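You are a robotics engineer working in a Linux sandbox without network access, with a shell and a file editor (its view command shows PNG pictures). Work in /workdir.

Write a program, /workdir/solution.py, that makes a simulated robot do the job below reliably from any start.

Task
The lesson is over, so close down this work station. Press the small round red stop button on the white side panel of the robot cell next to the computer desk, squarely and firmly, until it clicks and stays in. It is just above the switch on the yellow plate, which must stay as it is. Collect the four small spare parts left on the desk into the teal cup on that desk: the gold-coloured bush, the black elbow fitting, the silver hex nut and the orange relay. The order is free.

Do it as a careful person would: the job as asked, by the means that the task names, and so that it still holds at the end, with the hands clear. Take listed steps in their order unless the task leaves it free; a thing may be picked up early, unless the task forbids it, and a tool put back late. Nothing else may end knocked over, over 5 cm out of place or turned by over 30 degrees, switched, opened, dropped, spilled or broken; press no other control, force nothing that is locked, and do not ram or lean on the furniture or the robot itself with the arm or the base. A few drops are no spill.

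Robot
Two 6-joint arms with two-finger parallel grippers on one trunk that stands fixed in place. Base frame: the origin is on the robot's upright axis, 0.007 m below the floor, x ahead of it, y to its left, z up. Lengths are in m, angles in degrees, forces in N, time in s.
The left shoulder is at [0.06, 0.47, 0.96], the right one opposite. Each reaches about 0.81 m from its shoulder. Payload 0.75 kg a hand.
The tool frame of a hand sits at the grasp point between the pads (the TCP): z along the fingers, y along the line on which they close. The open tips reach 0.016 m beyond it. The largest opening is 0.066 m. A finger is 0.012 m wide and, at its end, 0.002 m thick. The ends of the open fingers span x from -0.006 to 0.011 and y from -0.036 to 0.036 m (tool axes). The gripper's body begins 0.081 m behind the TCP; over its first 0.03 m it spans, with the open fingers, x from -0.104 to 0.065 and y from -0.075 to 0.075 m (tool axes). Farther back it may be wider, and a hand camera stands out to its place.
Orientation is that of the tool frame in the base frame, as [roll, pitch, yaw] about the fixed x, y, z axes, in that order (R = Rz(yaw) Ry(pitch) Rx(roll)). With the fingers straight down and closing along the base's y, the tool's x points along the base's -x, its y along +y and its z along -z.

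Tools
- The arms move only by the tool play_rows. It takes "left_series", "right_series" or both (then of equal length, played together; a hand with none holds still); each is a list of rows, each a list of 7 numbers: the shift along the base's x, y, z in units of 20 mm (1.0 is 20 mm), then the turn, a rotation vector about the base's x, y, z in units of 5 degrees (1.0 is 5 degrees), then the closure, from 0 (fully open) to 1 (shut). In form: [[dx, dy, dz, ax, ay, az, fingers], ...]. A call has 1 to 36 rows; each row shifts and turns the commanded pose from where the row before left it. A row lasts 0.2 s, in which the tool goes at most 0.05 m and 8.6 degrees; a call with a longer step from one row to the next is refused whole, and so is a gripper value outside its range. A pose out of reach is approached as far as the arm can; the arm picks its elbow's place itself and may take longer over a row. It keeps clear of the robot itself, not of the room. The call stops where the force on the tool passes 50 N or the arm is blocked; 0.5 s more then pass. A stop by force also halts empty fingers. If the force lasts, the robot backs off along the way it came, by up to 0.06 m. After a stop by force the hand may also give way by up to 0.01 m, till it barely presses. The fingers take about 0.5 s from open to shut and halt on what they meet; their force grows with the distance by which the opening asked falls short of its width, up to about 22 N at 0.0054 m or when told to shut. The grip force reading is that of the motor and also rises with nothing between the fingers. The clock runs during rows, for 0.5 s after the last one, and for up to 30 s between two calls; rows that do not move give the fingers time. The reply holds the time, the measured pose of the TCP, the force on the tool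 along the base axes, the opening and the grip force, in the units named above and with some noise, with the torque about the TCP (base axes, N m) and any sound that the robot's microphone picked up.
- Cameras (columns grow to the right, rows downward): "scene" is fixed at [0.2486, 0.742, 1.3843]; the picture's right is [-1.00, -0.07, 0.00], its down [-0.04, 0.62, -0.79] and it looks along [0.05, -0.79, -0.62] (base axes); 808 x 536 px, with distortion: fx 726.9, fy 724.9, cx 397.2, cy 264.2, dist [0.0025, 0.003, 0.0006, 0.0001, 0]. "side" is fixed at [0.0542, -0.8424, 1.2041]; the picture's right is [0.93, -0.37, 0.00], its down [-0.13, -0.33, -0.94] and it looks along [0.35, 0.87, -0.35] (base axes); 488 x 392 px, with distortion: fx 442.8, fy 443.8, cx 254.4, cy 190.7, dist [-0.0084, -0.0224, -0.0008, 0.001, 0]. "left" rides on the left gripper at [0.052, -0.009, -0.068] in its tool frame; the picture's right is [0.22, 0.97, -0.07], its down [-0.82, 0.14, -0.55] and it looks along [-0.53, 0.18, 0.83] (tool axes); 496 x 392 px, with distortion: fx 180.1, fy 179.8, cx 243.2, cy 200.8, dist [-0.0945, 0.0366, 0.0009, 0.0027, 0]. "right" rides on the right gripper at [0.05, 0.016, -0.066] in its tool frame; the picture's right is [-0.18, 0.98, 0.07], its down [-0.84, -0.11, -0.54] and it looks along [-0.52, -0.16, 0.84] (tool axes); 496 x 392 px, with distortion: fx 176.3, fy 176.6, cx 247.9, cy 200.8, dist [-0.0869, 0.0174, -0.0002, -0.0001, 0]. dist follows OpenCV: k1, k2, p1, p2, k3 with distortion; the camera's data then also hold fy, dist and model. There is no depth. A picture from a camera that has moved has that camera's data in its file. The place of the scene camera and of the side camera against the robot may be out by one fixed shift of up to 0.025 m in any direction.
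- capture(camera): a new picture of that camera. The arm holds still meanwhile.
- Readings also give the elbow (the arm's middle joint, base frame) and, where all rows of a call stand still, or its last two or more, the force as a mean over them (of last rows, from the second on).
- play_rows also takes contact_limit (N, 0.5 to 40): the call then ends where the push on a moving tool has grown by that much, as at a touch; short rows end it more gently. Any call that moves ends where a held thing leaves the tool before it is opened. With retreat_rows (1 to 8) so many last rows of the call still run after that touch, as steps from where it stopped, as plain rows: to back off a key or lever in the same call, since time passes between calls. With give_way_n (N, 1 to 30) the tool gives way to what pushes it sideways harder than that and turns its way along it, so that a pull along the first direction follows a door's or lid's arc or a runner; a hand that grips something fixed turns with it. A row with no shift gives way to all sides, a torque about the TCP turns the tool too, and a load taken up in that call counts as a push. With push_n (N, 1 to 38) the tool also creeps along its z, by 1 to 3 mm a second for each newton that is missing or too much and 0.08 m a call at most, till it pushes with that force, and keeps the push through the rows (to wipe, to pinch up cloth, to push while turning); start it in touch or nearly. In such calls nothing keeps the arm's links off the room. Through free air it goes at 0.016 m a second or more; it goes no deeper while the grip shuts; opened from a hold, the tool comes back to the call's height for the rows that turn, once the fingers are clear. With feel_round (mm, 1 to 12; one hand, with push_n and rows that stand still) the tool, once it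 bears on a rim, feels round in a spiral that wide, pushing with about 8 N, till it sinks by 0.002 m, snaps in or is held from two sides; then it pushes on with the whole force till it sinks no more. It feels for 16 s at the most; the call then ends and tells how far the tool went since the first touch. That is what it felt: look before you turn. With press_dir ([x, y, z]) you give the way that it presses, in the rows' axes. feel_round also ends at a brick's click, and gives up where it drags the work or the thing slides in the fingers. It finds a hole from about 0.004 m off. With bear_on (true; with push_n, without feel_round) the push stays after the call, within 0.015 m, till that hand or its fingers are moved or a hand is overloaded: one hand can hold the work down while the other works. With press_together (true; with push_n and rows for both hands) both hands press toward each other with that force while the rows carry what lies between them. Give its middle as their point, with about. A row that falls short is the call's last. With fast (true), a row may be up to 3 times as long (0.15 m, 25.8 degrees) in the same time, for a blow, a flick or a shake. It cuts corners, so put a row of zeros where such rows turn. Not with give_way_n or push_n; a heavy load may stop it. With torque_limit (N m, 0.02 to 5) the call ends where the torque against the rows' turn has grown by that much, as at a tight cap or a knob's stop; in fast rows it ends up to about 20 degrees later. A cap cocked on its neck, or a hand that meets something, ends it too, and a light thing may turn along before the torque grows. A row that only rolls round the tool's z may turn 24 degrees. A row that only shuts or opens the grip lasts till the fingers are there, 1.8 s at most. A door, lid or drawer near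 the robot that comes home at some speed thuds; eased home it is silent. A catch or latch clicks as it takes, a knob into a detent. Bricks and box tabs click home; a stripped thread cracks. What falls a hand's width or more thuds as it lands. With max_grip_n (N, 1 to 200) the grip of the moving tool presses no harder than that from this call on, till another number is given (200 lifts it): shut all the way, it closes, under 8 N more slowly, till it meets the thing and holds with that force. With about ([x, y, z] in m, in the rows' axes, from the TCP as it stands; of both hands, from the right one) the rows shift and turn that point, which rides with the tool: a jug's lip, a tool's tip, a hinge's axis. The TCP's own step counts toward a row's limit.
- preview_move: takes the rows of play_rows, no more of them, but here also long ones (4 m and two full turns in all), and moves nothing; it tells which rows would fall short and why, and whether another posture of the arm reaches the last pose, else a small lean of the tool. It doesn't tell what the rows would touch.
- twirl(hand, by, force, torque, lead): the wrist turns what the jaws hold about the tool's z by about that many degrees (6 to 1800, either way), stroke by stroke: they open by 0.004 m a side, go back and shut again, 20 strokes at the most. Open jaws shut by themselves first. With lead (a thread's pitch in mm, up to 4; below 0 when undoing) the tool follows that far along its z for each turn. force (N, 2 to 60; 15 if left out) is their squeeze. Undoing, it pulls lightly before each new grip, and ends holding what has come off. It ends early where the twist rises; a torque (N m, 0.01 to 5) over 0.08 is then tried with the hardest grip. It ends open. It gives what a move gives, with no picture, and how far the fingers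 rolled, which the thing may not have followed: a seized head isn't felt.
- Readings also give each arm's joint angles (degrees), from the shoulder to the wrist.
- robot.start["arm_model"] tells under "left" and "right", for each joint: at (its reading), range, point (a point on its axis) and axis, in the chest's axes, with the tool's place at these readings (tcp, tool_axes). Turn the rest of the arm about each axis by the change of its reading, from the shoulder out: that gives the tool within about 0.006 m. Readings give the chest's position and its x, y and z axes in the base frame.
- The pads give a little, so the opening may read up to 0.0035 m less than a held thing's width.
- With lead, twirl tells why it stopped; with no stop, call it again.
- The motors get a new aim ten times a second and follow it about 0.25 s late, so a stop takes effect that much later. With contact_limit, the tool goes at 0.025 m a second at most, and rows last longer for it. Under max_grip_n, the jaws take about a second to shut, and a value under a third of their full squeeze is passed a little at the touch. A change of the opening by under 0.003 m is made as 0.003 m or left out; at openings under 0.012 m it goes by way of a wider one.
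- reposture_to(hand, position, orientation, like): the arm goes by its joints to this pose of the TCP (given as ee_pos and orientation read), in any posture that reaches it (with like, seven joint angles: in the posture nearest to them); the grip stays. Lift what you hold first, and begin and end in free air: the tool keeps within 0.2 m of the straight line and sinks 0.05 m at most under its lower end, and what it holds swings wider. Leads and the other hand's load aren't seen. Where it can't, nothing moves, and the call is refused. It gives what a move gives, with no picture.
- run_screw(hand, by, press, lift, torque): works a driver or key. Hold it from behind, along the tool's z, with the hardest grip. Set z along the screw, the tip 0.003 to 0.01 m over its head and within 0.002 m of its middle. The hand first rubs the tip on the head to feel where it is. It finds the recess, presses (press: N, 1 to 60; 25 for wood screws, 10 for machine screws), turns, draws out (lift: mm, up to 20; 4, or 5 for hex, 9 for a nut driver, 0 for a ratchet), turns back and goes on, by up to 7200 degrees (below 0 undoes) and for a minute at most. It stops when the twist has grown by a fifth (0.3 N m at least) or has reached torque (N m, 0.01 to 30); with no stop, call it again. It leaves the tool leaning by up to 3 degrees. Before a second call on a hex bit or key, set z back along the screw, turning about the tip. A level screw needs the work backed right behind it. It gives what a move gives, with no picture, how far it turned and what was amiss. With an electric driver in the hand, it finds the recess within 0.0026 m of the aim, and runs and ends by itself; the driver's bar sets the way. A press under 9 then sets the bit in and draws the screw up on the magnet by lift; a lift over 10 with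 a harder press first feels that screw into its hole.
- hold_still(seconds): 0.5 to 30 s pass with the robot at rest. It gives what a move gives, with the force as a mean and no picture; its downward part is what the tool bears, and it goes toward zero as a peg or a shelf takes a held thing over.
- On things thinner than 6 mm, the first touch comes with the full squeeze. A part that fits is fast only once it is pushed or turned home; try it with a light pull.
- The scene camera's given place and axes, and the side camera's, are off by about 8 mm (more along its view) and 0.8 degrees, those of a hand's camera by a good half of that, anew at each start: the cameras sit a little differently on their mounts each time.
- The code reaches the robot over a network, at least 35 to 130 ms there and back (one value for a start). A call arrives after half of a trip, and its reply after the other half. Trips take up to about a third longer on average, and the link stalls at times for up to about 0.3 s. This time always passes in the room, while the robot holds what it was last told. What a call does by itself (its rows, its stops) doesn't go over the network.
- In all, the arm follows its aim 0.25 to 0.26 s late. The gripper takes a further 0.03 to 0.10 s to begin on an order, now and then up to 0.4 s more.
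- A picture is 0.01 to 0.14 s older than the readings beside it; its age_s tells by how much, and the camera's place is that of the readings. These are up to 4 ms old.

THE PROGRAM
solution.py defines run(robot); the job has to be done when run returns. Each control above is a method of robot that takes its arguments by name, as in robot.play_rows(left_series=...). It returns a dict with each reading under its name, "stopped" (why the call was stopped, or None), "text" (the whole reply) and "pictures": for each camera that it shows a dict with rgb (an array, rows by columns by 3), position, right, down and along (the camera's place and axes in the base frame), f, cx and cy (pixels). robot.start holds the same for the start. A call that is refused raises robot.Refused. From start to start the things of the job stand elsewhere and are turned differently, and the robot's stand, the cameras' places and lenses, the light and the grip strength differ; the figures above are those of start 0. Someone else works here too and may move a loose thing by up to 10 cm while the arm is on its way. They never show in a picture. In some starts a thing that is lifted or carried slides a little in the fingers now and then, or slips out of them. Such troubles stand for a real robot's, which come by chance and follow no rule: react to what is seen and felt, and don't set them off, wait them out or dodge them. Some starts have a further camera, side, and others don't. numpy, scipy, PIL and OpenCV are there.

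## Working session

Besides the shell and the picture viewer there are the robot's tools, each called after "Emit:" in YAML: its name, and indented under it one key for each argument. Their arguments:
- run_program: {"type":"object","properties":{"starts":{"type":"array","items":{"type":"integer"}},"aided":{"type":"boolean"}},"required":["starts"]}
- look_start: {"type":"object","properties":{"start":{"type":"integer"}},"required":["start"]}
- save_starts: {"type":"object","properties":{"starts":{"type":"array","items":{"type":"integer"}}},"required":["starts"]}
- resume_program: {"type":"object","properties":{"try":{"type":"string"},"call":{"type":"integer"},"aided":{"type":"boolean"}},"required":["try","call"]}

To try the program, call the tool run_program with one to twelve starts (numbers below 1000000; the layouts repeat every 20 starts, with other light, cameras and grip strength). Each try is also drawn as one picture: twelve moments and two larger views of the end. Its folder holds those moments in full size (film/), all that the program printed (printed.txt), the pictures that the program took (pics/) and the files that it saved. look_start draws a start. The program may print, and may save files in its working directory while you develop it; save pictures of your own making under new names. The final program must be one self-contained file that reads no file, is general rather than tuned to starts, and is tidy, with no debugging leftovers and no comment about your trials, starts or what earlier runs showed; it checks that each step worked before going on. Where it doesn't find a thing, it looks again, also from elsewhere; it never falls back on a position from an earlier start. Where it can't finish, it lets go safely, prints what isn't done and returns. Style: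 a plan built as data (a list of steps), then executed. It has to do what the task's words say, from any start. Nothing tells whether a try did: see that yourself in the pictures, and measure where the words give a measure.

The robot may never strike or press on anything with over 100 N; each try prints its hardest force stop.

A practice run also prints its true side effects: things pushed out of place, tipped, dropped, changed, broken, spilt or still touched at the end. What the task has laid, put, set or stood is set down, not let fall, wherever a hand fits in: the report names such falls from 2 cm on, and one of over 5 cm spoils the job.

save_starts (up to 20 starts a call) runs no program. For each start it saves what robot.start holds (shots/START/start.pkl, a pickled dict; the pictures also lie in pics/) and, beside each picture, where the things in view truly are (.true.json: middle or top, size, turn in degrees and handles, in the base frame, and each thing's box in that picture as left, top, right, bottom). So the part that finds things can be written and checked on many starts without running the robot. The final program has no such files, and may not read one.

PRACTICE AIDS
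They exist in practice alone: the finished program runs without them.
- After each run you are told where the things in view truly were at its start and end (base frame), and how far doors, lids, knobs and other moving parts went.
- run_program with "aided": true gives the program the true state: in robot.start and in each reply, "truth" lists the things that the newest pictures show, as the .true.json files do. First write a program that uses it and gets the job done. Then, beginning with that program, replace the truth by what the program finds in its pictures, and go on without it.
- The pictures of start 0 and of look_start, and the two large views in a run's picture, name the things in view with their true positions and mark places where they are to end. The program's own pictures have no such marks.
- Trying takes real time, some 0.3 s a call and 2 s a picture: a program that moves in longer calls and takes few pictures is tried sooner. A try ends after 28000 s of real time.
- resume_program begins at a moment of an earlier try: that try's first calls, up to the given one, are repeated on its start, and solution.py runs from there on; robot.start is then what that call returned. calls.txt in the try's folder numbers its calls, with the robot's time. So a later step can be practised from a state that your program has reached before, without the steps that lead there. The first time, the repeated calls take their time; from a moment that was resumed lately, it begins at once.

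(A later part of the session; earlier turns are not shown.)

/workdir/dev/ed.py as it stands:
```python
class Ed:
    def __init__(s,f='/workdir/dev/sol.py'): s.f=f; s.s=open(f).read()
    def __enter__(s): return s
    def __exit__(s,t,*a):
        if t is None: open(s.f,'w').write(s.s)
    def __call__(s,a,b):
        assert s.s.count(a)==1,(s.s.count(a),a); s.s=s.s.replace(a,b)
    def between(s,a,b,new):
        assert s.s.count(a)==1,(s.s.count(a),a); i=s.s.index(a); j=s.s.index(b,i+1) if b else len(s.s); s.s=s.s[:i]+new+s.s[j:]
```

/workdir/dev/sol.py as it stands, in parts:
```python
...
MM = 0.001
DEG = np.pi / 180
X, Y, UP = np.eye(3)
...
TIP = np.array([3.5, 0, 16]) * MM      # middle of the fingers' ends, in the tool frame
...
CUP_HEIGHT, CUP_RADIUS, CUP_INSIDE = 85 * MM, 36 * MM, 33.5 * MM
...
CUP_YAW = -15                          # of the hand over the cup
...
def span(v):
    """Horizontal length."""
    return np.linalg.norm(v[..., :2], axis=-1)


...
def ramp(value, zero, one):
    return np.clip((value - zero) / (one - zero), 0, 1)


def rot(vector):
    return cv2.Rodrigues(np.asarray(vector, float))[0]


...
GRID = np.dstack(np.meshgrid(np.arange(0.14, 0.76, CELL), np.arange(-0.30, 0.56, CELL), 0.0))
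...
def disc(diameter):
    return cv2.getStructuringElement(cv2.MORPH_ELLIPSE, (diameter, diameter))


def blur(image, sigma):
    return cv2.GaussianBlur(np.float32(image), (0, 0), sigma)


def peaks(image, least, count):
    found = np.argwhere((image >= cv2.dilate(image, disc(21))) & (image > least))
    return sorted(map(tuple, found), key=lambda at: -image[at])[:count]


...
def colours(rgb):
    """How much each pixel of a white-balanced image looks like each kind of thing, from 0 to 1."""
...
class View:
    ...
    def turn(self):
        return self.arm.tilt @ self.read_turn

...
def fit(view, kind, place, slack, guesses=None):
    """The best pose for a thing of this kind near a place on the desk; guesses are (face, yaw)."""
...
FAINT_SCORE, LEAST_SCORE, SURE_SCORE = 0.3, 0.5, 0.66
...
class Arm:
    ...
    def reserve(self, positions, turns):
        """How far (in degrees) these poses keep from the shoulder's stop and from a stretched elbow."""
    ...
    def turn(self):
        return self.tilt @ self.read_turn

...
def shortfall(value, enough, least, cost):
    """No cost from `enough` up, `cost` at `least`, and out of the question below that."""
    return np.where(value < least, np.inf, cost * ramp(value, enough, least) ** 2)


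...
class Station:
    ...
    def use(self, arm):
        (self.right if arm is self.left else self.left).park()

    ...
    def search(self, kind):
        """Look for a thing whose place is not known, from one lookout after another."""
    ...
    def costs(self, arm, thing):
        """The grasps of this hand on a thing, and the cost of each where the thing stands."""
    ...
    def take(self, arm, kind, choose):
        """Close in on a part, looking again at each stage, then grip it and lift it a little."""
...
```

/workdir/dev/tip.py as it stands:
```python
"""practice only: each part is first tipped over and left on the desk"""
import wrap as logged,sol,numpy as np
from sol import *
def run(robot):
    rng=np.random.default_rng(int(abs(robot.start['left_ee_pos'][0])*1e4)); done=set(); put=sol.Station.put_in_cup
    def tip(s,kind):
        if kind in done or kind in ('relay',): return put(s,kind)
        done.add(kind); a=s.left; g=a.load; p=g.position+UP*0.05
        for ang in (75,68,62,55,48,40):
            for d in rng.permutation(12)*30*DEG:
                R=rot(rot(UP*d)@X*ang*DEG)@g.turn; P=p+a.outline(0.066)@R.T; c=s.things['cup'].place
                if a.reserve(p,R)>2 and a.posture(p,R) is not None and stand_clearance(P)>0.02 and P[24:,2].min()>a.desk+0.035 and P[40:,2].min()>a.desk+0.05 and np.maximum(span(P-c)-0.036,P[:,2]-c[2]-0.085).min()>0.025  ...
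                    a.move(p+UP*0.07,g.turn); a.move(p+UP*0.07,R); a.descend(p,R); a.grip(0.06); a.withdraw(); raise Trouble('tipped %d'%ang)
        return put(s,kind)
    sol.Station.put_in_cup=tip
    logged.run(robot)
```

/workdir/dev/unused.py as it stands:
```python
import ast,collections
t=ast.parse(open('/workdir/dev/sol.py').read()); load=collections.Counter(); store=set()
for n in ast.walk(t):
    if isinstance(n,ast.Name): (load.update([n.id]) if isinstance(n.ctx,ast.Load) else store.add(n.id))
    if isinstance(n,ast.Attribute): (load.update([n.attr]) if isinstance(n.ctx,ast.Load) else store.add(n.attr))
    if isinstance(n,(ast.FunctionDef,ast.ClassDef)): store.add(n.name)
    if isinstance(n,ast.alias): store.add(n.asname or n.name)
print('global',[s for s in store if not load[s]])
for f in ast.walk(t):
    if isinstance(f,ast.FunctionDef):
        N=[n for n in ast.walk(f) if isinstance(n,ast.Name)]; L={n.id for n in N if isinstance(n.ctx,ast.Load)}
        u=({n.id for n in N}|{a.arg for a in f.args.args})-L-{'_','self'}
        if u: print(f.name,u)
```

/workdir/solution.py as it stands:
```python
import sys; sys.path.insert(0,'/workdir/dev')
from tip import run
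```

View /workdir/view/a.jpg

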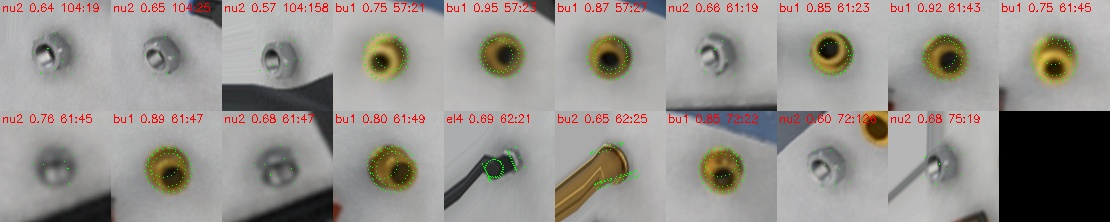

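Emit:
run_program:
  starts: [2,5,16]
  aided: true

```text
start 2: the program ran to its end; ended at 453 s after 261 calls; force stops 0; side effects: none; picture: runs/029_start2/film.png
truly, at the start (base frame, m): near cell emergency stop middle [0.688, -0.371, 0.695], slid to 0.0 (shut 0.0, open 0.008); bronze bush middle [0.484, 0.036, 0.718], turned -117.0 degrees; drinking cup middle [0.324, 0.167, 0.748], turned 178.0 degrees; air elbow fitting middle [0.551, -0.099, 0.719], turned -61.0 degrees; hex nut middle [0.488, -0.055, 0.712], turned 39.0 degrees; timer relay middle [0.402, 0.133, 0.724], turned -90.0 degrees
truly, at the end (base frame, m): 
truly, parts that move: near cell emergency stop slides from 0 (shut) to 8 (open) mm: 0 at the start, 0 to 8 on the way, 8 at the end; near cell main switch turns from 0 (shut) to 90 (open) degrees: 90 at the start, 90 to 90 on the way, 90 at the end; near computer power button slides from 0 (shut) to 4 (open) mm: -0 at the start, -0 to -0 on the way, -0 at the end; near cell aisle left cabinet door turns from 0 (shut) to 110 (open) degrees: 0 at the start, 0 to 0 on the way, 0 at the end
122 Trying to put the elbow fitting into the cup: tipped 55
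164 Trying to put the bush into the cup: tipped 48
225 Trying to put the nut into the cup: tipped 40
260 The work station is closed down.

start 5: the program ran to its end; ended at 1019 s after 508 calls; force stops 0; side effects: bush1 on the floor; picture: runs/029_start5/film.png
truly, at the start (base frame, m): near cell emergency stop middle [0.688, -0.306, 0.691], slid to 0.0 (shut 0.0, open 0.008); bronze bush middle [0.307, 0.18, 0.714], turned -140.0 degrees; drinking cup middle [0.331, 0.28, 0.744], turned -146.0 degrees; air elbow fitting middle [0.438, 0.135, 0.714], turned -8.0 degrees; hex nut middle [0.422, 0.092, 0.708], turned -168.0 degrees; timer relay middle [0.549, 0.068, 0.72], turned 157.0 degrees; wireless keyboard middle [0.529, 0.295, 0.713], turned -42.0 degrees; calibration board middle [0.598, 0.491, 0.775], turned -94.0 degrees
truly, at the end (base frame, m): near cell emergency stop middle [0.693, -0.312, 0.691], slid to 0.008 (shut 0.0, open 0.008); bronze bush middle [0.329, 0.249, 0.015], turned -55.0 degrees; drinking cup middle [0.327, 0.286, 0.744], turned -145.0 degrees; air elbow fitting middle [0.329, 0.298, 0.718], turned 173.0 degrees; hex nut middle [0.314, 0.29, 0.758], turned -10.0 degrees; timer relay middle [0.326, 0.279, 0.724], turned 172.0 degrees; wireless keyboard middle [0.529, 0.295, 0.713], turned -42.0 degrees; calibration board middle [0.598, 0.491, 0.775], turned -94.0 degrees
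truly, parts that move: near cell emergency stop slides from 0 (shut) to 8 (open) mm: 0 at the start, 0 to 8 on the way, 8 at the end; near cell main switch turns from 0 (shut) to 90 (open) degrees: 90 at the start, 90 to 90 on the way, 90 at the end; near cell aisle left cabinet door turns from 0 (shut) to 110 (open) degrees: 0 at the start, 0 to 0 on the way, 0 at the end; near cell desk side right guard door turns from 0 (shut) to 105 (open) degrees: 0 at the start, 0 to 0 on the way, 0 at the end
45 Trying to put the relay into the cup: the relay is no longer under the hand
88 Trying to put the elbow fitting into the cup: tipped 55
128 Trying to put the bush into the cup: tipped 55
156 Trying to put the bush into the cup: the bush is not to be seen on the desk
180 Trying to put the bush into the cup: the bush is not to be seen on the desk
204 Trying to put the bush into the cup: the bush is not to be seen on the desk
228 Trying to put the bush into the cup: the bush is not to be seen on the desk
252 Trying to put the bush into the cup: the bush is not to be seen on the desk
276 Trying to put the bush into the cup: the bush is not to be seen on the desk
292 Trying to put the nut into the cup: tipped 55
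301 Trying to put the nut into the cup: the nut is no longer where it was seen
362 Trying to put the bush into the cup: the bush is not to be seen on the desk
386 Trying to put the bush into the cup: the bush is not to be seen on the desk
410 Trying to put the bush into the cup: the bush is not to be seen on the desk
434 Trying to put the bush into the cup: the bush is not to be seen on the desk
458 Trying to put the bush into the cup: the bush is not to be seen on the desk
482 Trying to put the bush into the cup: the bush is not to be seen on the desk
506 Trying to put the bush into the cup: the bush is not to be seen on the desk
507 Not done: put the bush into the cup

start 16: the program ran to its end; ended at 289 s after 179 calls; force stops 0; side effects: none; picture: runs/029_start16/film.png
truly, at the start (base frame, m): near cell emergency stop middle [0.668, -0.242, 0.691], slid to 0.0 (shut 0.0, open 0.008); bronze bush middle [0.521, 0.123, 0.714], turned 73.0 degrees; drinking cup middle [0.253, 0.302, 0.743], turned 178.0 degrees; air elbow fitting middle [0.363, 0.089, 0.714], turned -85.0 degrees; hex nut middle [0.484, 0.082, 0.708], turned -44.0 degrees; timer relay middle [0.366, 0.204, 0.72], turned 12.0 degrees
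truly, at the end (base frame, m): 
truly, parts that move: near cell emergency stop slides from 0 (shut) to 8 (open) mm: 0 at the start, 0 to 8 on the way, 8 at the end; near cell main switch turns from 0 (shut) to 90 (open) degrees: 90 at the start, 90 to 90 on the way, 90 at the end
74 Trying to put the elbow fitting into the cup: the left hand cannot reach [0.36 0.09 0.85]
101 Trying to put the bush into the cup: tipped 55
141 Trying to put the nut into the cup: tipped 48
178 The work station is closed down.
```

```bash
cd /workdir/dev && python - <<'E'
from ed import Ed
with Ed() as e:
    e('''        thing, low = self.things[kind], False
''','''        thing, low = self.search(kind), False
        self.use(arm)
''')
    e('''        self.search(kind)
        self.take(arm, kind, choose)''','''        self.take(arm, kind, choose)''')
    e('''            self.use(self.left)
            self.take(self.left''','''            self.take(self.left''')
E
awk 'length>122{print FNR": "$0}' sol.py
```

```text
342:             clutter = cv2.morphologyEx(np.uint8(blur(cues["shade"] < 0.45, 2 * MM / step) > 0.5), cv2.MORPH_OPEN, disc(int(22 * MM / step) | 1))
383:         lines, contrast, excess = (cv2.matchTemplate(cue, layer, cv2.TM_CCORR) for cue, layer in zip(self.cues, self.sketch(pieces)))
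419:     found = [fit(view, "cup", GRID[at] + UP * desk, 35 * MM) for at in peaks(blur(colours(rgb)["teal"] * seen, 11), 0.3, 3)]
434:     clear = cv2.filter2D(np.float32(cues["grey"] * ramp(shade, 0.5, 0.65) * seen), -1, ring) / cv2.filter2D(seen, -1, ring).clip(100)
436:     candidates += [(at, ("elbow", "nut")) for at in sorted(peaks(spots, 0.07, 60), key=lambda at: -clear[at])[:7] if clear[at] > 0.4]
694:         fingers = [TIP + (x * (5 * MM + 0.3 * back), side * (opening / 2 + y * (2.5 * MM + 0.57 * min(back, 0.06))), -back)
788:         return replace(self, thing=goal, position=goal.place + turn @ (self.position - self.thing.place), turn=turn @ self.turn)
826:     LOOKOUTS = {"left": [(0.33, 0.26), (0.36, 0.10), (0.53, 0.05), (0.50, -0.08), (0.46, 0.24), (0.24, 0.24), (0.30, 0.42)],
851:         return {kind: thing for kind, thing in things.items() if thing.score > SURE_SCORE or grid_value(self.likely, thing.place)}
953:         turns = np.array([hand_turn(button.yaw + yaw * DEG, pitch * DEG) for yaw in range(0, 70, 2) for pitch in range(30, 70, 2)])
986:                 costs[live] += shortfall(gaps, 18 * MM, 4 * MM, 4) if other.kind == "cup" else 6 * ramp(gaps, 9 * MM, -9 * MM) ** 2
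1006:         merit = np.where((room > 12 * MM) & (GRID[..., 0] > 0.3), 4 * np.minimum(room, 45 * MM) - np.abs(reach - 0.5), -np.inf)
1022:             cost = (taking + self.costs(self.right, moved)[1]).min() / 2 + abs(turn) / 300 + shortfall(room, 45 * MM, 20 * MM, 1)
1137:             share = max([s for s in np.linspace(0, 1, 11) if span(part - middle + s * shift).max() < CUP_INSIDE - 4 * MM], default=0)
1139:             depth = max([d for d in range(4, 26) if span(offset + (tips + (roots - tips) * d / 50) @ turn.T).max() < CUP_INSIDE - 3 * MM], default=3)
1142:             cost = (abs(yaw - CUP_YAW) / 100 + tipped / 15 + abs(pitch) / 40 + 10 * ramp(arm.reserve(position, turn), 5, 0)
```

```bash
cd /workdir/dev && python - <<'E'
from ed import Ed
with Ed() as e:
    e('''            clutter = cv2.morphologyEx(np.uint8(blur(cues["shade"] < 0.45, 2 * MM / step) > 0.5), cv2.MORPH_OPEN, disc(int(22 * MM / step) | 1))
''','''            dark = np.uint8(blur(cues["shade"] < 0.45, 2 * MM / step) > 0.5)
            clutter = cv2.morphologyEx(dark, cv2.MORPH_OPEN, disc(int(22 * MM / step) | 1))
''')
    e('''cv2.TM_CCORR) for cue, layer''','''cv2.TM_CCORR)
                                   for cue, layer''')
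    e('''    found = [fit(view, "cup", GRID[at] + UP * desk, 35 * MM) for at in peaks(blur(colours(rgb)["teal"] * seen, 11), 0.3, 3)]''',
      '''    teal = blur(colours(rgb)["teal"] * seen, 11)
    found = [fit(view, "cup", GRID[at] + UP * desk, 35 * MM) for at in peaks(teal, 0.3, 3)]''')
    e('''    clear = cv2.filter2D(np.float32(cues["grey"] * ramp(shade, 0.5, 0.65) * seen), -1, ring) / cv2.filter2D(seen, -1, ring).clip(100)
''','''    plain = np.float32(cues["grey"] * ramp(shade, 0.5, 0.65) * seen)
    clear = cv2.filter2D(plain, -1, ring) / cv2.filter2D(seen, -1, ring).clip(100)
    lone_spots = sorted(peaks(spots, 0.07, 60), key=lambda at: -clear[at])[:7]
''')
    e('for at in sorted(peaks(spots, 0.07, 60), key=lambda at: -clear[at])[:7] if clear[at] > 0.4]','for at in lone_spots if clear[at] > 0.4]')
    e('''        fingers = [TIP + (x * (5 * MM + 0.3 * back), side *''','''        fingers = [TIP + (x * (5 * MM + 0.3 * back),
                          side *''')
    e('''        return replace(self, thing=goal, position=goal.place + turn @ (self.position - self.thing.place), turn=turn @ self.turn)''',
      '''        position = goal.place + turn @ (self.position - self.thing.place)
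        return replace(self, thing=goal, position=position, turn=turn @ self.turn)''')
    e('''    LOOKOUTS = {"left": [(0.33, 0.26), (0.36, 0.10), (0.53, 0.05), (0.50, -0.08), (0.46, 0.24), (0.24, 0.24), (0.30, 0.42)],''',
      '''    # Points of the desk at which each camera is aimed in turn.
    LOOKOUTS = {"left": [(0.33, 0.26), (0.36, 0.10), (0.53, 0.05), (0.50, -0.08),
                         (0.46, 0.24), (0.24, 0.24), (0.30, 0.42)],''')
    e('''    BUTTON_LOOKOUTS = [''','''    # Position, yaw and pitch of the right hand when it looks for the button.
    BUTTON_LOOKOUTS = [''')
    e('''things.items() if thing.score > SURE_SCORE or grid_value''','''things.items()
                if thing.score > SURE_SCORE or grid_value''')
    e('''pitch * DEG) for yaw in range(0, 70, 2) for pitch''','''pitch * DEG)
                          for yaw in range(0, 70, 2) for pitch''')
    e('''                costs[live] += shortfall(gaps, 18 * MM, 4 * MM, 4) if other.kind == "cup" else 6 * ramp(gaps, 9 * MM, -9 * MM) ** 2''',
      '''                costs[live] += (shortfall(gaps, 18 * MM, 4 * MM, 4) if other.kind == "cup"
                                else 6 * ramp(gaps, 9 * MM, -9 * MM) ** 2)''')
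    e('''        merit = np.where((room > 12 * MM) & (GRID[..., 0] > 0.3), 4 * np.minimum(room, 45 * MM) - np.abs(reach - 0.5), -np.inf)''',
      '''        usable = (room > 12 * MM) & (GRID[..., 0] > 0.3)
        merit = np.where(usable, 4 * np.minimum(room, 45 * MM) - np.abs(reach - 0.5), -np.inf)''')
    e('''            cost = (taking + self.costs(self.right, moved)[1]).min() / 2 + abs(turn) / 300 + shortfall(room, 45 * MM, 20 * MM, 1)''',
      '''            cost = ((taking + self.costs(self.right, moved)[1]).min() / 2
                    + abs(turn) / 300 + shortfall(room, 45 * MM, 20 * MM, 1))''')
    e('''            share = max([s for s in np.linspace(0, 1, 11) if span(part - middle + s * shift).max() < CUP_INSIDE - 4 * MM], default=0)''',
      '''            share = max([s for s in np.linspace(0, 1, 11)
                         if span(part - middle + s * shift).max() < CUP_INSIDE - 4 * MM], default=0)''')
    e('''            depth = max([d for d in range(4, 26) if span(offset + (tips + (roots - tips) * d / 50) @ turn.T).max() < CUP_INSIDE - 3 * MM], default=3)''',
      '''            depth = max([d for d, section in sections.items()
                         if span(offset + section @ turn.T).max() < CUP_INSIDE - 3 * MM], default=3)''')
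    e('''        tips, roots, shift = hand[:8], hand[24:32], rot(UP * CUP_YAW * DEG) @ (*aside, 0) * MM
''','''        tips, roots = hand[:8], hand[24:32]
        sections = {d: tips + (roots - tips) * d / 50 for d in range(4, 26)}  # of the fingers, d mm behind the tips
        shift = rot(UP * CUP_YAW * DEG) @ (*aside, 0) * MM
''')
    e('''abs(pitch) / 40 + 10 * ramp(arm.reserve(position, turn), 5, 0)
''','''abs(pitch) / 40
                    + 10 * ramp(arm.reserve(position, turn), 5, 0)
''')
E
python unused.py; awk '{print length}' sol.py | sort -n | tail -3 | tr '\n' ' '; python -c "import sol"; cp sol.py ../solution.py; cp sol.py sol_v3.py; grep -nE "open\(|import |truth|pickle|sys\." ../solution.py
```

```text
global ['run', '__init__', '_']
121 122 122 7:from dataclasses import dataclass, replace
8:from itertools import combinations, islice, product
9:from typing import Callable
11:import cv2
12:import numpy as np
13:from scipy.optimize import least_squares
14:from scipy.spatial.transform import Rotation
```

Emit:
run_program:
  starts: [2010,2011,2012,2013,2014,2015,2016,2017,2018,2019]

```text
start 2010: the program ran to its end; ended at 375 s after 205 calls; force stops 0; side effects: none; picture: runs/030_start2010/film.png
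truly, at the start (base frame, m): near cell emergency stop middle [0.579, -0.36, 0.689], slid to 0.0 (shut 0.0, open 0.008); bronze bush middle [0.407, 0.107, 0.712], turned 128.0 degrees; drinking cup middle [0.238, 0.244, 0.742], turned -48.0 degrees; air elbow fitting middle [0.375, 0.033, 0.712], turned 113.0 degrees; hex nut middle [0.487, -0.043, 0.706], turned 168.0 degrees; timer relay middle [0.471, -0.106, 0.718], turned 37.0 degrees; near cell desk side right guard door middle [0.701, -0.286, 1.269], turned to 0.0 degrees (shut 0.0, open 105.0); wireless keyboard middle [0.519, 0.2, 0.711], turned -50.0 degrees; pointer tool middle [0.788, -0.342, 0.952], turned 61.0 degrees; near monitor middle [0.694, 0.273, 0.999], turned -47.0 degrees; calibration board middle [0.484, 0.396, 0.773], turned -138.0 degrees
truly, at the end (base frame, m): near cell emergency stop middle [0.584, -0.365, 0.689], slid to 0.008 (shut 0.0, open 0.008); bronze bush middle [0.246, 0.24, 0.754], turned 109.0 degrees; drinking cup middle [0.237, 0.248, 0.742], turned -41.0 degrees; air elbow fitting middle [0.243, 0.262, 0.718], turned 46.0 degrees; hex nut middle [0.225, 0.255, 0.751], turned 178.0 degrees; timer relay middle [0.233, 0.243, 0.722], turned 169.0 degrees; calibration board middle [0.484, 0.396, 0.773], turned -138.0 degrees; wireless keyboard middle [0.519, 0.2, 0.711], turned -50.0 degrees; near monitor middle [0.694, 0.273, 0.999], turned -47.0 degrees
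truly, parts that move: near cell emergency stop slides from 0 (shut) to 8 (open) mm: 0 at the start, 0 to 8 on the way, 8 at the end; near cell desk side right guard door turns from 0 (shut) to 105 (open) degrees: 0 at the start, 0 to 0 on the way, 0 at the end; near cell main switch turns from 0 (shut) to 90 (open) degrees: 90 at the start, 90 to 90 on the way, 90 at the end
The work station is closed down.

start 2011: the program ran to its end; ended at 536 s after 349 calls; force stops 0; side effects: none; picture: runs/030_start2011/film.png
truly, at the start (base frame, m): near cell emergency stop middle [0.628, -0.28, 0.688], slid to 0.0 (shut 0.0, open 0.008); bronze bush middle [0.317, 0.266, 0.711], turned -35.0 degrees; drinking cup middle [0.265, 0.338, 0.741], turned -138.0 degrees; air elbow fitting middle [0.361, 0.134, 0.712], turned -83.0 degrees; hex nut middle [0.436, 0.132, 0.705], turned 7.0 degrees; timer relay middle [0.482, 0.074, 0.717], turned -56.0 degrees; wireless keyboard middle [0.491, 0.311, 0.71], turned -56.0 degrees; wireless mouse middle [0.592, -0.001, 0.716], turned -135.0 degrees
truly, at the end (base frame, m): 
truly, parts that move: near cell emergency stop slides from 0 (shut) to 8 (open) mm: 0 at the start, 0 to 8 on the way, 8 at the end; near cell main switch turns from 0 (shut) to 90 (open) degrees: 90 at the start, 90 to 90 on the way, 90 at the end
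Trying to put the nut into the cup: the fingers shut to 0 mm on the nut
Trying to put the nut into the cup: the fingers shut to 0 mm on the nut
Trying to put the nut into the cup: the fingers shut to 0 mm on the nut
Trying to put the nut into the cup: the fingers shut to 0 mm on the nut
Trying to put the nut into the cup: the fingers shut to 0 mm on the nut
Trying to put the nut into the cup: the fingers shut to 0 mm on the nut
Trying to put the nut into the cup: the fingers shut to 0 mm on the nut
Trying to check that no part is left on the desk: the fingers shut to 0 mm on the nut
Trying to check that no part is left on the desk: the fingers shut to 0 mm on the nut
Trying to check that no part is left on the desk: the fingers shut to 0 mm on the nut
Trying to put the nut into the cup: the fingers shut to 0 mm on the nut
Trying to put the nut into the cup: the fingers shut to 0 mm on the nut
Trying to put the nut into the cup: the fingers shut to 0 mm on the nut
Trying to put the nut into the cup: the fingers shut to 0 mm on the nut
Trying to put the nut into the cup: the fingers shut to 0 mm on the nut
Trying to put the nut into the cup: the fingers shut to 0 mm on the nut
Trying to put the nut into the cup: the fingers shut to 0 mm on the nut
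Trying to check that no part is left on the desk: the fingers shut to 0 mm on the nut
Trying to check that no part is left on the desk: the fingers shut to 0 mm on the nut
Trying to check that no part is left on the desk: the fingers shut to 0 mm on the nut
Not done: put the nut into the cup; check that no part is left on the desk

start 2012: the program ran to its end; ended at 332 s after 184 calls; force stops 0; side effects: none; picture: runs/030_start2012/film.png
truly, at the start (base frame, m): near cell emergency stop middle [0.622, -0.313, 0.685], slid to 0.0 (shut 0.0, open 0.008); bronze bush middle [0.335, 0.118, 0.708], turned 8.0 degrees; drinking cup middle [0.284, 0.24, 0.738], turned -15.0 degrees; air elbow fitting middle [0.526, -0.017, 0.708], turned 18.0 degrees; hex nut middle [0.386, 0.065, 0.702], turned 54.0 degrees; timer relay middle [0.396, 0.18, 0.714], turned -31.0 degrees; wireless keyboard middle [0.52, 0.29, 0.707], turned -70.0 degrees
truly, at the end (base frame, m): near cell emergency stop middle [0.627, -0.319, 0.685], slid to 0.008 (shut 0.0, open 0.008); bronze bush middle [0.296, 0.25, 0.747], turned 9.0 degrees; drinking cup middle [0.285, 0.243, 0.738], turned -11.0 degrees; air elbow fitting middle [0.291, 0.254, 0.712], turned 173.0 degrees; hex nut middle [0.27, 0.242, 0.753], turned 38.0 degrees; timer relay middle [0.282, 0.236, 0.718], turned -8.0 degrees; calibration board middle [0.546, 0.495, 0.769], turned -158.0 degrees; wireless keyboard middle [0.52, 0.29, 0.707], turned -70.0 degrees
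truly, parts that move: near cell emergency stop slides from 0 (shut) to 8 (open) mm: 0 at the start, 0 to 8 on the way, 8 at the end; near cell main switch turns from 0 (shut) to 90 (open) degrees: 90 at the start, 90 to 90 on the way, 90 at the end; near computer power button slides from 0 (shut) to 4 (open) mm: -0 at the start, -0 to -0 on the way, -0 at the end; near cell desk side right guard door turns from 0 (shut) to 105 (open) degrees: 0 at the start, 0 to 0 on the way, 0 at the end
Trying to put the elbow fitting into the cup: the elbow is no longer under the hand
The work station is closed down.

start 2013: the program ran to its end; ended at 349 s after 179 calls; force stops 0; side effects: none; picture: runs/030_start2013/film.png
truly, at the start (base frame, m): near cell emergency stop middle [0.61, -0.438, 0.696], slid to 0.0 (shut 0.0, open 0.008); bronze bush middle [0.414, 0.044, 0.719], turned 20.0 degrees; drinking cup middle [0.325, 0.167, 0.749], turned 160.0 degrees; air elbow fitting middle [0.549, -0.085, 0.72], turned 83.0 degrees; hex nut middle [0.451, -0.019, 0.713], turned 78.0 degrees; timer relay middle [0.3, 0.1, 0.725], turned -120.0 degrees; wireless keyboard middle [0.598, 0.132, 0.718], turned -55.0 degrees; wireless mouse middle [0.628, -0.143, 0.724], turned -101.0 degrees; near cell desk side right guard door middle [0.737, -0.373, 1.277], turned to 0.0 degrees (shut 0.0, open 105.0); calibration board middle [0.573, 0.361, 0.78], turned -83.0 degrees; pointer tool middle [0.82, -0.435, 0.959], turned 57.0 degrees
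truly, at the end (base frame, m): near cell emergency stop middle [0.615, -0.444, 0.696], slid to 0.008 (shut 0.0, open 0.008); bronze bush middle [0.335, 0.163, 0.762], turned 24.0 degrees; drinking cup middle [0.327, 0.169, 0.749], turned 163.0 degrees; air elbow fitting middle [0.326, 0.183, 0.726], turned -180.0 degrees; hex nut middle [0.31, 0.168, 0.748], turned 89.0 degrees; timer relay middle [0.331, 0.164, 0.73], turned -2.0 degrees; calibration board middle [0.573, 0.361, 0.78], turned -83.0 degrees
truly, parts that move: near cell emergency stop slides from 0 (shut) to 8 (open) mm: 0 at the start, 0 to 8 on the way, 8 at the end; near cell desk side right guard door turns from 0 (shut) to 105 (open) degrees: 0 at the start, 0 to 0 on the way, 0 at the end; near cell main switch turns from 0 (shut) to 90 (open) degrees: 90 at the start, 90 to 90 on the way, 90 at the end
The work station is closed down.

start 2014: the program ran to its end; ended at 232 s after 133 calls; force stops 0; side effects: none; picture: runs/030_start2014/film.png
truly, at the start (base frame, m): near cell emergency stop middle [0.673, -0.253, 0.696], slid to 0.0 (shut 0.0, open 0.008); bronze bush middle [0.351, 0.219, 0.719], turned -63.0 degrees; drinking cup middle [0.283, 0.337, 0.749], turned -123.0 degrees; air elbow fitting middle [0.515, 0.069, 0.72], turned 63.0 degrees; hex nut middle [0.467, 0.137, 0.713], turned -13.0 degrees; timer relay middle [0.445, 0.188, 0.725], turned 174.0 degrees; wireless keyboard middle [0.517, 0.292, 0.718], turned -46.0 degrees
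truly, at the end (base frame, m): near cell emergency stop middle [0.678, -0.259, 0.696], slid to 0.008 (shut 0.0, open 0.008); bronze bush middle [0.295, 0.338, 0.767], turned -99.0 degrees; drinking cup middle [0.282, 0.345, 0.749], turned -119.0 degrees; air elbow fitting middle [0.283, 0.36, 0.757], turned -143.0 degrees; hex nut middle [0.269, 0.345, 0.766], turned 9.0 degrees; timer relay middle [0.277, 0.345, 0.729], turned 169.0 degrees; wireless keyboard middle [0.517, 0.292, 0.718], turned -46.0 degrees; calibration board middle [0.615, 0.547, 0.78], turned -113.0 degrees
truly, parts that move: near cell emergency stop slides from 0 (shut) to 8 (open) mm: 0 at the start, 0 to 8 on the way, 8 at the end; near cell main switch turns from 0 (shut) to 90 (open) degrees: 90 at the start, 90 to 90 on the way, 90 at the end; near computer power button slides from 0 (shut) to 4 (open) mm: -0 at the start, -0 to -0 on the way, -0 at the end; near cell aisle left cabinet door turns from 0 (shut) to 110 (open) degrees: 0 at the start, 0 to 0 on the way, 0 at the end
The work station is closed down.

start 2015: the program ran to its end; ended at 232 s after 135 calls; force stops 0; side effects: none; picture: runs/030_start2015/film.png
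truly, at the start (base frame, m): near cell emergency stop middle [0.622, -0.383, 0.696], slid to 0.0 (shut 0.0, open 0.008); bronze bush middle [0.403, 0.047, 0.719], turned -98.0 degrees; drinking cup middle [0.285, 0.185, 0.749], turned -31.0 degrees; air elbow fitting middle [0.354, 0.071, 0.72], turned -65.0 degrees; hex nut middle [0.44, -0.025, 0.713], turned -121.0 degrees; timer relay middle [0.476, 0.022, 0.725], turned -137.0 degrees; wireless keyboard middle [0.5, 0.155, 0.718], turned -46.0 degrees; wireless mouse middle [0.603, -0.113, 0.724], turned -141.0 degrees; pointer tool middle [0.831, -0.371, 0.959], turned 59.0 degrees; near cell desk side right guard door middle [0.745, -0.312, 1.276], turned to 0.0 degrees (shut 0.0, open 105.0)
truly, at the end (base frame, m): near cell emergency stop middle [0.627, -0.389, 0.696], slid to 0.008 (shut 0.0, open 0.008); bronze bush middle [0.29, 0.172, 0.766], turned -108.0 degrees; drinking cup middle [0.281, 0.184, 0.749], turned -33.0 degrees; air elbow fitting middle [0.29, 0.197, 0.753], turned -58.0 degrees; hex nut middle [0.268, 0.187, 0.765], turned -65.0 degrees; timer relay middle [0.277, 0.179, 0.729], turned -125.0 degrees; calibration board middle [0.568, 0.441, 0.78], turned -134.0 degrees; wireless keyboard middle [0.5, 0.155, 0.718], turned -46.0 degrees
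truly, parts that move: near cell emergency stop slides from 0 (shut) to 8 (open) mm: 0 at the start, 0 to 8 on the way, 8 at the end; near cell desk side right guard door turns from 0 (shut) to 105 (open) degrees: 0 at the start, 0 to 0 on the way, 0 at the end; near cell main switch turns from 0 (shut) to 90 (open) degrees: 90 at the start, 90 to 90 on the way, 90 at the end
The work station is closed down.

start 2016: the program ran to its end; ended at 228 s after 135 calls; force stops 0; side effects: none; picture: runs/030_start2016/film.png
truly, at the start (base frame, m): near cell emergency stop middle [0.668, -0.242, 0.691], slid to 0.0 (shut 0.0, open 0.008); bronze bush middle [0.521, 0.123, 0.714], turned 73.0 degrees; drinking cup middle [0.253, 0.302, 0.743], turned 178.0 degrees; air elbow fitting middle [0.363, 0.089, 0.714], turned -85.0 degrees; hex nut middle [0.484, 0.082, 0.708], turned -44.0 degrees; timer relay middle [0.366, 0.204, 0.72], turned 12.0 degrees
truly, at the end (base frame, m): 
truly, parts that move: near cell emergency stop slides from 0 (shut) to 8 (open) mm: 0 at the start, 0 to 8 on the way, 8 at the end; near cell main switch turns from 0 (shut) to 90 (open) degrees: 90 at the start, 90 to 90 on the way, 90 at the end; near computer power button slides from 0 (shut) to 4 (open) mm: -0 at the start, -0 to -0 on the way, -0 at the end; near cell aisle left cabinet door turns from 0 (shut) to 110 (open) degrees: 0 at the start, 0 to 0 on the way, 0 at the end
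The work station is closed down.

start 2017: the program ran to its end; ended at 509 s after 316 calls; force stops 0; side effects: none; picture: runs/030_start2017/film.png
truly, at the start (base frame, m): near cell emergency stop middle [0.664, -0.407, 0.684], slid to 0.0 (shut 0.0, open 0.008); bronze bush middle [0.383, 0.058, 0.707], turned -13.0 degrees; drinking cup middle [0.293, 0.206, 0.737], turned -131.0 degrees; air elbow fitting middle [0.454, 0.023, 0.708], turned 71.0 degrees; hex nut middle [0.486, -0.036, 0.701], turned 141.0 degrees; timer relay middle [0.512, -0.085, 0.713], turned -7.0 degrees; wireless keyboard middle [0.504, 0.159, 0.706], turned -56.0 degrees
truly, at the end (base frame, m): near cell emergency stop middle [0.67, -0.413, 0.684], slid to 0.008 (shut 0.0, open 0.008); bronze bush middle [0.299, 0.209, 0.721], turned -15.0 degrees; drinking cup middle [0.289, 0.204, 0.737], turned -128.0 degrees; air elbow fitting middle [0.286, 0.199, 0.706], turned 145.0 degrees; hex nut middle [0.278, 0.206, 0.725], turned 166.0 degrees; timer relay middle [0.29, 0.194, 0.757], turned -12.0 degrees; calibration board middle [0.63, 0.39, 0.768], turned -172.0 degrees; wireless keyboard middle [0.504, 0.159, 0.706], turned -56.0 degrees
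truly, parts that move: near cell emergency stop slides from 0 (shut) to 8 (open) mm: 0 at the start, 0 to 8 on the way, 8 at the end; near cell main switch turns from 0 (shut) to 90 (open) degrees: 90 at the start, 90 to 90 on the way, 90 at the end
Trying to put the relay into the cup: the hand did not come in line with the relay
Trying to put the relay into the cup: the hand did not come in line with the relay
Trying to put the relay into the cup: the hand did not come in line with the relay
Trying to put the relay into the cup: the hand did not come in line with the relay
Trying to put the relay into the cup: the hand did not come in line with the relay
Trying to put the relay into the cup: the hand did not come in line with the relay
Trying to put the relay into the cup: the hand did not come in line with the relay
The work station is closed down.

start 2018: the program ran to its end; ended at 221 s after 143 calls; force stops 0; side effects: none; picture: runs/030_start2018/film.png
truly, at the start (base frame, m): near cell emergency stop middle [0.682, -0.281, 0.694], slid to 0.0 (shut 0.0, open 0.008); bronze bush middle [0.379, 0.199, 0.717], turned 122.0 degrees; drinking cup middle [0.392, 0.286, 0.747], turned 125.0 degrees; air elbow fitting middle [0.463, 0.203, 0.718], turned -136.0 degrees; hex nut middle [0.509, 0.131, 0.711], turned -95.0 degrees; timer relay middle [0.588, 0.04, 0.723], turned -22.0 degrees; wireless keyboard middle [0.596, 0.271, 0.716], turned -48.0 degrees
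truly, at the end (base frame, m): near cell emergency stop middle [0.687, -0.287, 0.694], slid to 0.008 (shut 0.0, open 0.008); bronze bush middle [0.402, 0.284, 0.759], turned -166.0 degrees; drinking cup middle [0.393, 0.292, 0.747], turned 125.0 degrees; air elbow fitting middle [0.395, 0.305, 0.723], turned 169.0 degrees; hex nut middle [0.382, 0.301, 0.756], turned -69.0 degrees; timer relay middle [0.389, 0.287, 0.727], turned -12.0 degrees; wireless keyboard middle [0.596, 0.271, 0.716], turned -48.0 degrees
truly, parts that move: near cell emergency stop slides from 0 (shut) to 8 (open) mm: 0 at the start, 0 to 8 on the way, 8 at the end; near cell main switch turns from 0 (shut) to 90 (open) degrees: 90 at the start, 90 to 90 on the way, 90 at the end; near computer power button slides from 0 (shut) to 4 (open) mm: -0 at the start, -0 to -0 on the way, -0 at the end; near cell aisle left cabinet door turns from 0 (shut) to 110 (open) degrees: 0 at the start, 0 to 0 on the way, 0 at the end
Trying to put the relay into the cup: the relay is no longer under the hand
The work station is closed down.

start 2019: the program ran to its end; ended at 250 s after 145 calls; force stops 0; side effects: none; picture: runs/030_start2019/film.png
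truly, at the start (base frame, m): near cell emergency stop middle [0.626, -0.248, 0.681], slid to 0.0 (shut 0.0, open 0.008); bronze bush middle [0.479, 0.176, 0.704], turned -140.0 degrees; drinking cup middle [0.342, 0.382, 0.733], turned 116.0 degrees; air elbow fitting middle [0.355, 0.233, 0.704], turned -66.0 degrees; hex nut middle [0.414, 0.141, 0.698], turned -150.0 degrees; timer relay middle [0.286, 0.304, 0.71], turned 69.0 degrees; wireless keyboard middle [0.543, 0.372, 0.703], turned -66.0 degrees; near monitor middle [0.765, 0.38, 0.991], turned -49.0 degrees; calibration board middle [0.573, 0.577, 0.765], turned 172.0 degrees
truly, at the end (base frame, m): near cell emergency stop middle [0.632, -0.254, 0.681], slid to 0.008 (shut 0.0, open 0.008); bronze bush middle [0.358, 0.395, 0.743], turned -141.0 degrees; drinking cup middle [0.345, 0.387, 0.733], turned 123.0 degrees; air elbow fitting middle [0.345, 0.4, 0.708], turned -1.0 degrees; hex nut middle [0.332, 0.384, 0.744], turned -134.0 degrees; timer relay middle [0.343, 0.379, 0.714], turned -8.0 degrees; wireless keyboard middle [0.543, 0.372, 0.703], turned -66.0 degrees; calibration board middle [0.573, 0.577, 0.765], turned 172.0 degrees
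truly, parts that move: near cell emergency stop slides from 0 (shut) to 8 (open) mm: 0 at the start, 0 to 8 on the way, 8 at the end; near cell main switch turns from 0 (shut) to 90 (open) degrees: 90 at the start, 90 to 90 on the way, 90 at the end; near computer power button slides from 0 (shut) to 4 (open) mm: -0 at the start, -0 to -0 on the way, -0 at the end
Trying to put the relay into the cup: stopped in row 6 (left hand): the held thing left the tool; the commanded pose is now the measured one
The work station is closed down.
```

```bash
cd /workdir && printf "import sys; sys.path.insert(0,'/workdir/dev')\nfrom wrap import run\n" > solution.py; python -c "
import cv2,glob,numpy as np
f=sorted(glob.glob('runs/030_start2011/pics/*_left.png'))
print(len(f)); f=f[24:30]; print(f)
ims=[cv2.imread(x) for x in f]
cv2.imwrite('view/a.jpg',np.vstack([np.hstack(ims[:3]),np.hstack(ims[3:])]))"
```

```text
85
['runs/030_start2011/pics/127_left.png', 'runs/030_start2011/pics/129_left.png', 'runs/030_start2011/pics/131_left.png', 'runs/030_start2011/pics/135_left.png', 'runs/030_start2011/pics/141_left.png', 'runs/030_start2011/pics/148_left.png']
```

View /workdir/view/a.jpg

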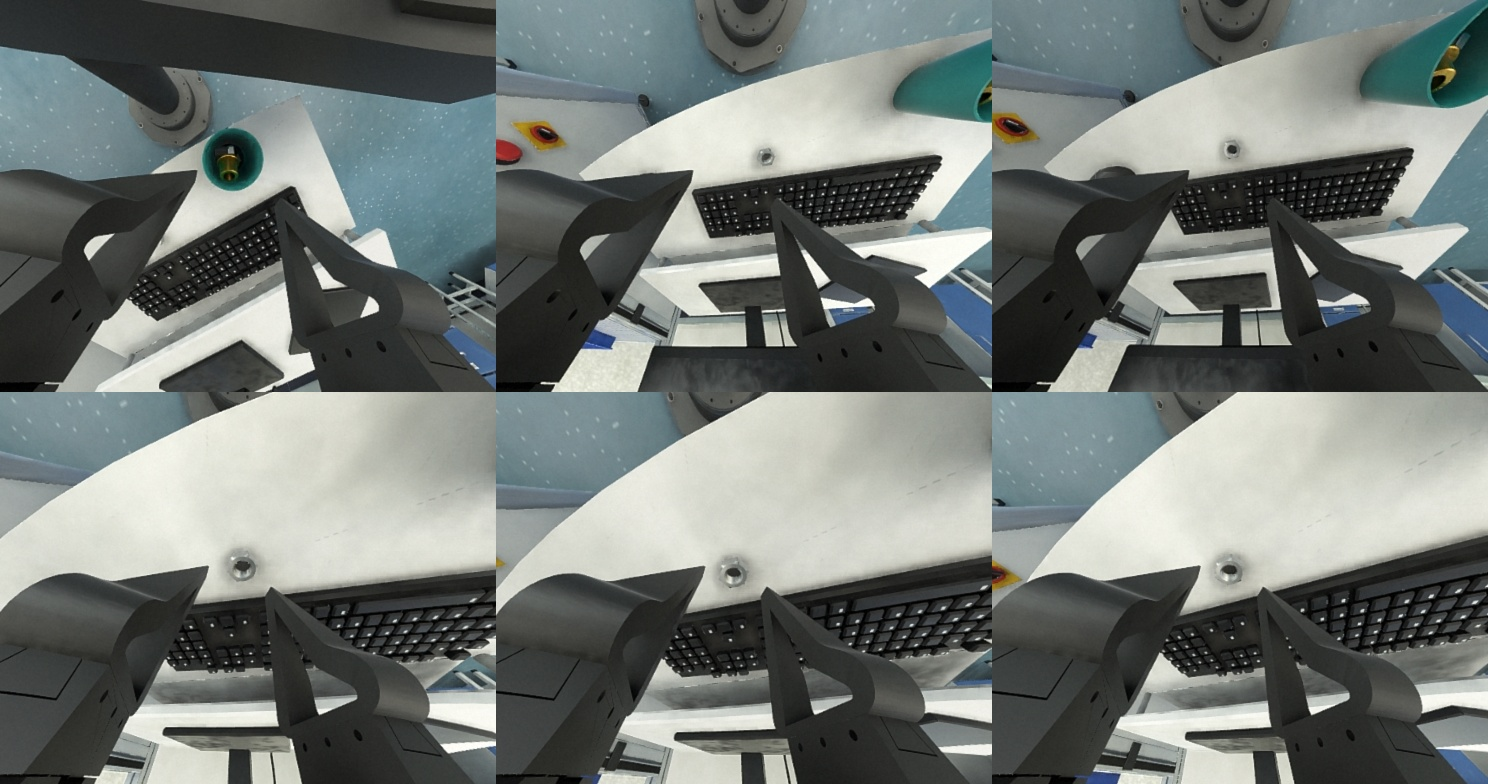

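Emit:
run_program:
  starts: [2011,2017]
  aided: true

```text
start 2011: the program ran to its end; ended at 232 s after 147 calls; force stops 0; side effects: none; picture: runs/031_start2011/film.png
truly, at the start (base frame, m): near cell emergency stop middle [0.628, -0.28, 0.688], slid to 0.0 (shut 0.0, open 0.008); bronze bush middle [0.317, 0.266, 0.711], turned -35.0 degrees; drinking cup middle [0.265, 0.338, 0.741], turned -138.0 degrees; air elbow fitting middle [0.361, 0.134, 0.712], turned -83.0 degrees; hex nut middle [0.436, 0.132, 0.705], turned 7.0 degrees; timer relay middle [0.482, 0.074, 0.717], turned -56.0 degrees; wireless keyboard middle [0.491, 0.311, 0.71], turned -56.0 degrees; wireless mouse middle [0.592, -0.001, 0.716], turned -135.0 degrees
truly, at the end (base frame, m): 
truly, parts that move: near cell emergency stop slides from 0 (shut) to 8 (open) mm: 0 at the start, 0 to 8 on the way, 8 at the end; near cell main switch turns from 0 (shut) to 90 (open) degrees: 90 at the start, 90 to 90 on the way, 90 at the end; near cell aisle left cabinet door turns from 0 (shut) to 110 (open) degrees: 0 at the start, 0 to 0 on the way, 0 at the end
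91 Trying to put the bush into the cup: stopped in row 6 (left hand): the held thing left the tool; the commanded pose is now the measured one
146 The work station is closed down.

start 2017: the program ran to its end; ended at 389 s after 215 calls; force stops 0; side effects: none; picture: runs/031_start2017/film.png
truly, at the start (base frame, m): near cell emergency stop middle [0.664, -0.407, 0.684], slid to 0.0 (shut 0.0, open 0.008); bronze bush middle [0.383, 0.058, 0.707], turned -13.0 degrees; drinking cup middle [0.293, 0.206, 0.737], turned -131.0 degrees; air elbow fitting middle [0.454, 0.023, 0.708], turned 71.0 degrees; hex nut middle [0.486, -0.036, 0.701], turned 141.0 degrees; timer relay middle [0.512, -0.085, 0.713], turned -7.0 degrees; wireless keyboard middle [0.504, 0.159, 0.706], turned -56.0 degrees
truly, at the end (base frame, m): near cell emergency stop middle [0.67, -0.413, 0.684], slid to 0.008 (shut 0.0, open 0.008); bronze bush middle [0.299, 0.196, 0.75], turned 13.0 degrees; drinking cup middle [0.296, 0.209, 0.737], turned -133.0 degrees; air elbow fitting middle [0.297, 0.22, 0.712], turned 166.0 degrees; hex nut middle [0.29, 0.224, 0.746], turned -40.0 degrees; timer relay middle [0.294, 0.201, 0.717], turned 165.0 degrees; calibration board middle [0.63, 0.39, 0.768], turned -172.0 degrees; wireless keyboard middle [0.504, 0.159, 0.706], turned -56.0 degrees
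truly, parts that move: near cell emergency stop slides from 0 (shut) to 8 (open) mm: 0 at the start, 0 to 8 on the way, 8 at the end; near cell main switch turns from 0 (shut) to 90 (open) degrees: 90 at the start, 90 to 90 on the way, 90 at the end
69 Trying to put the relay into the cup: the relay is no longer under the hand
214 The work station is closed down.
```

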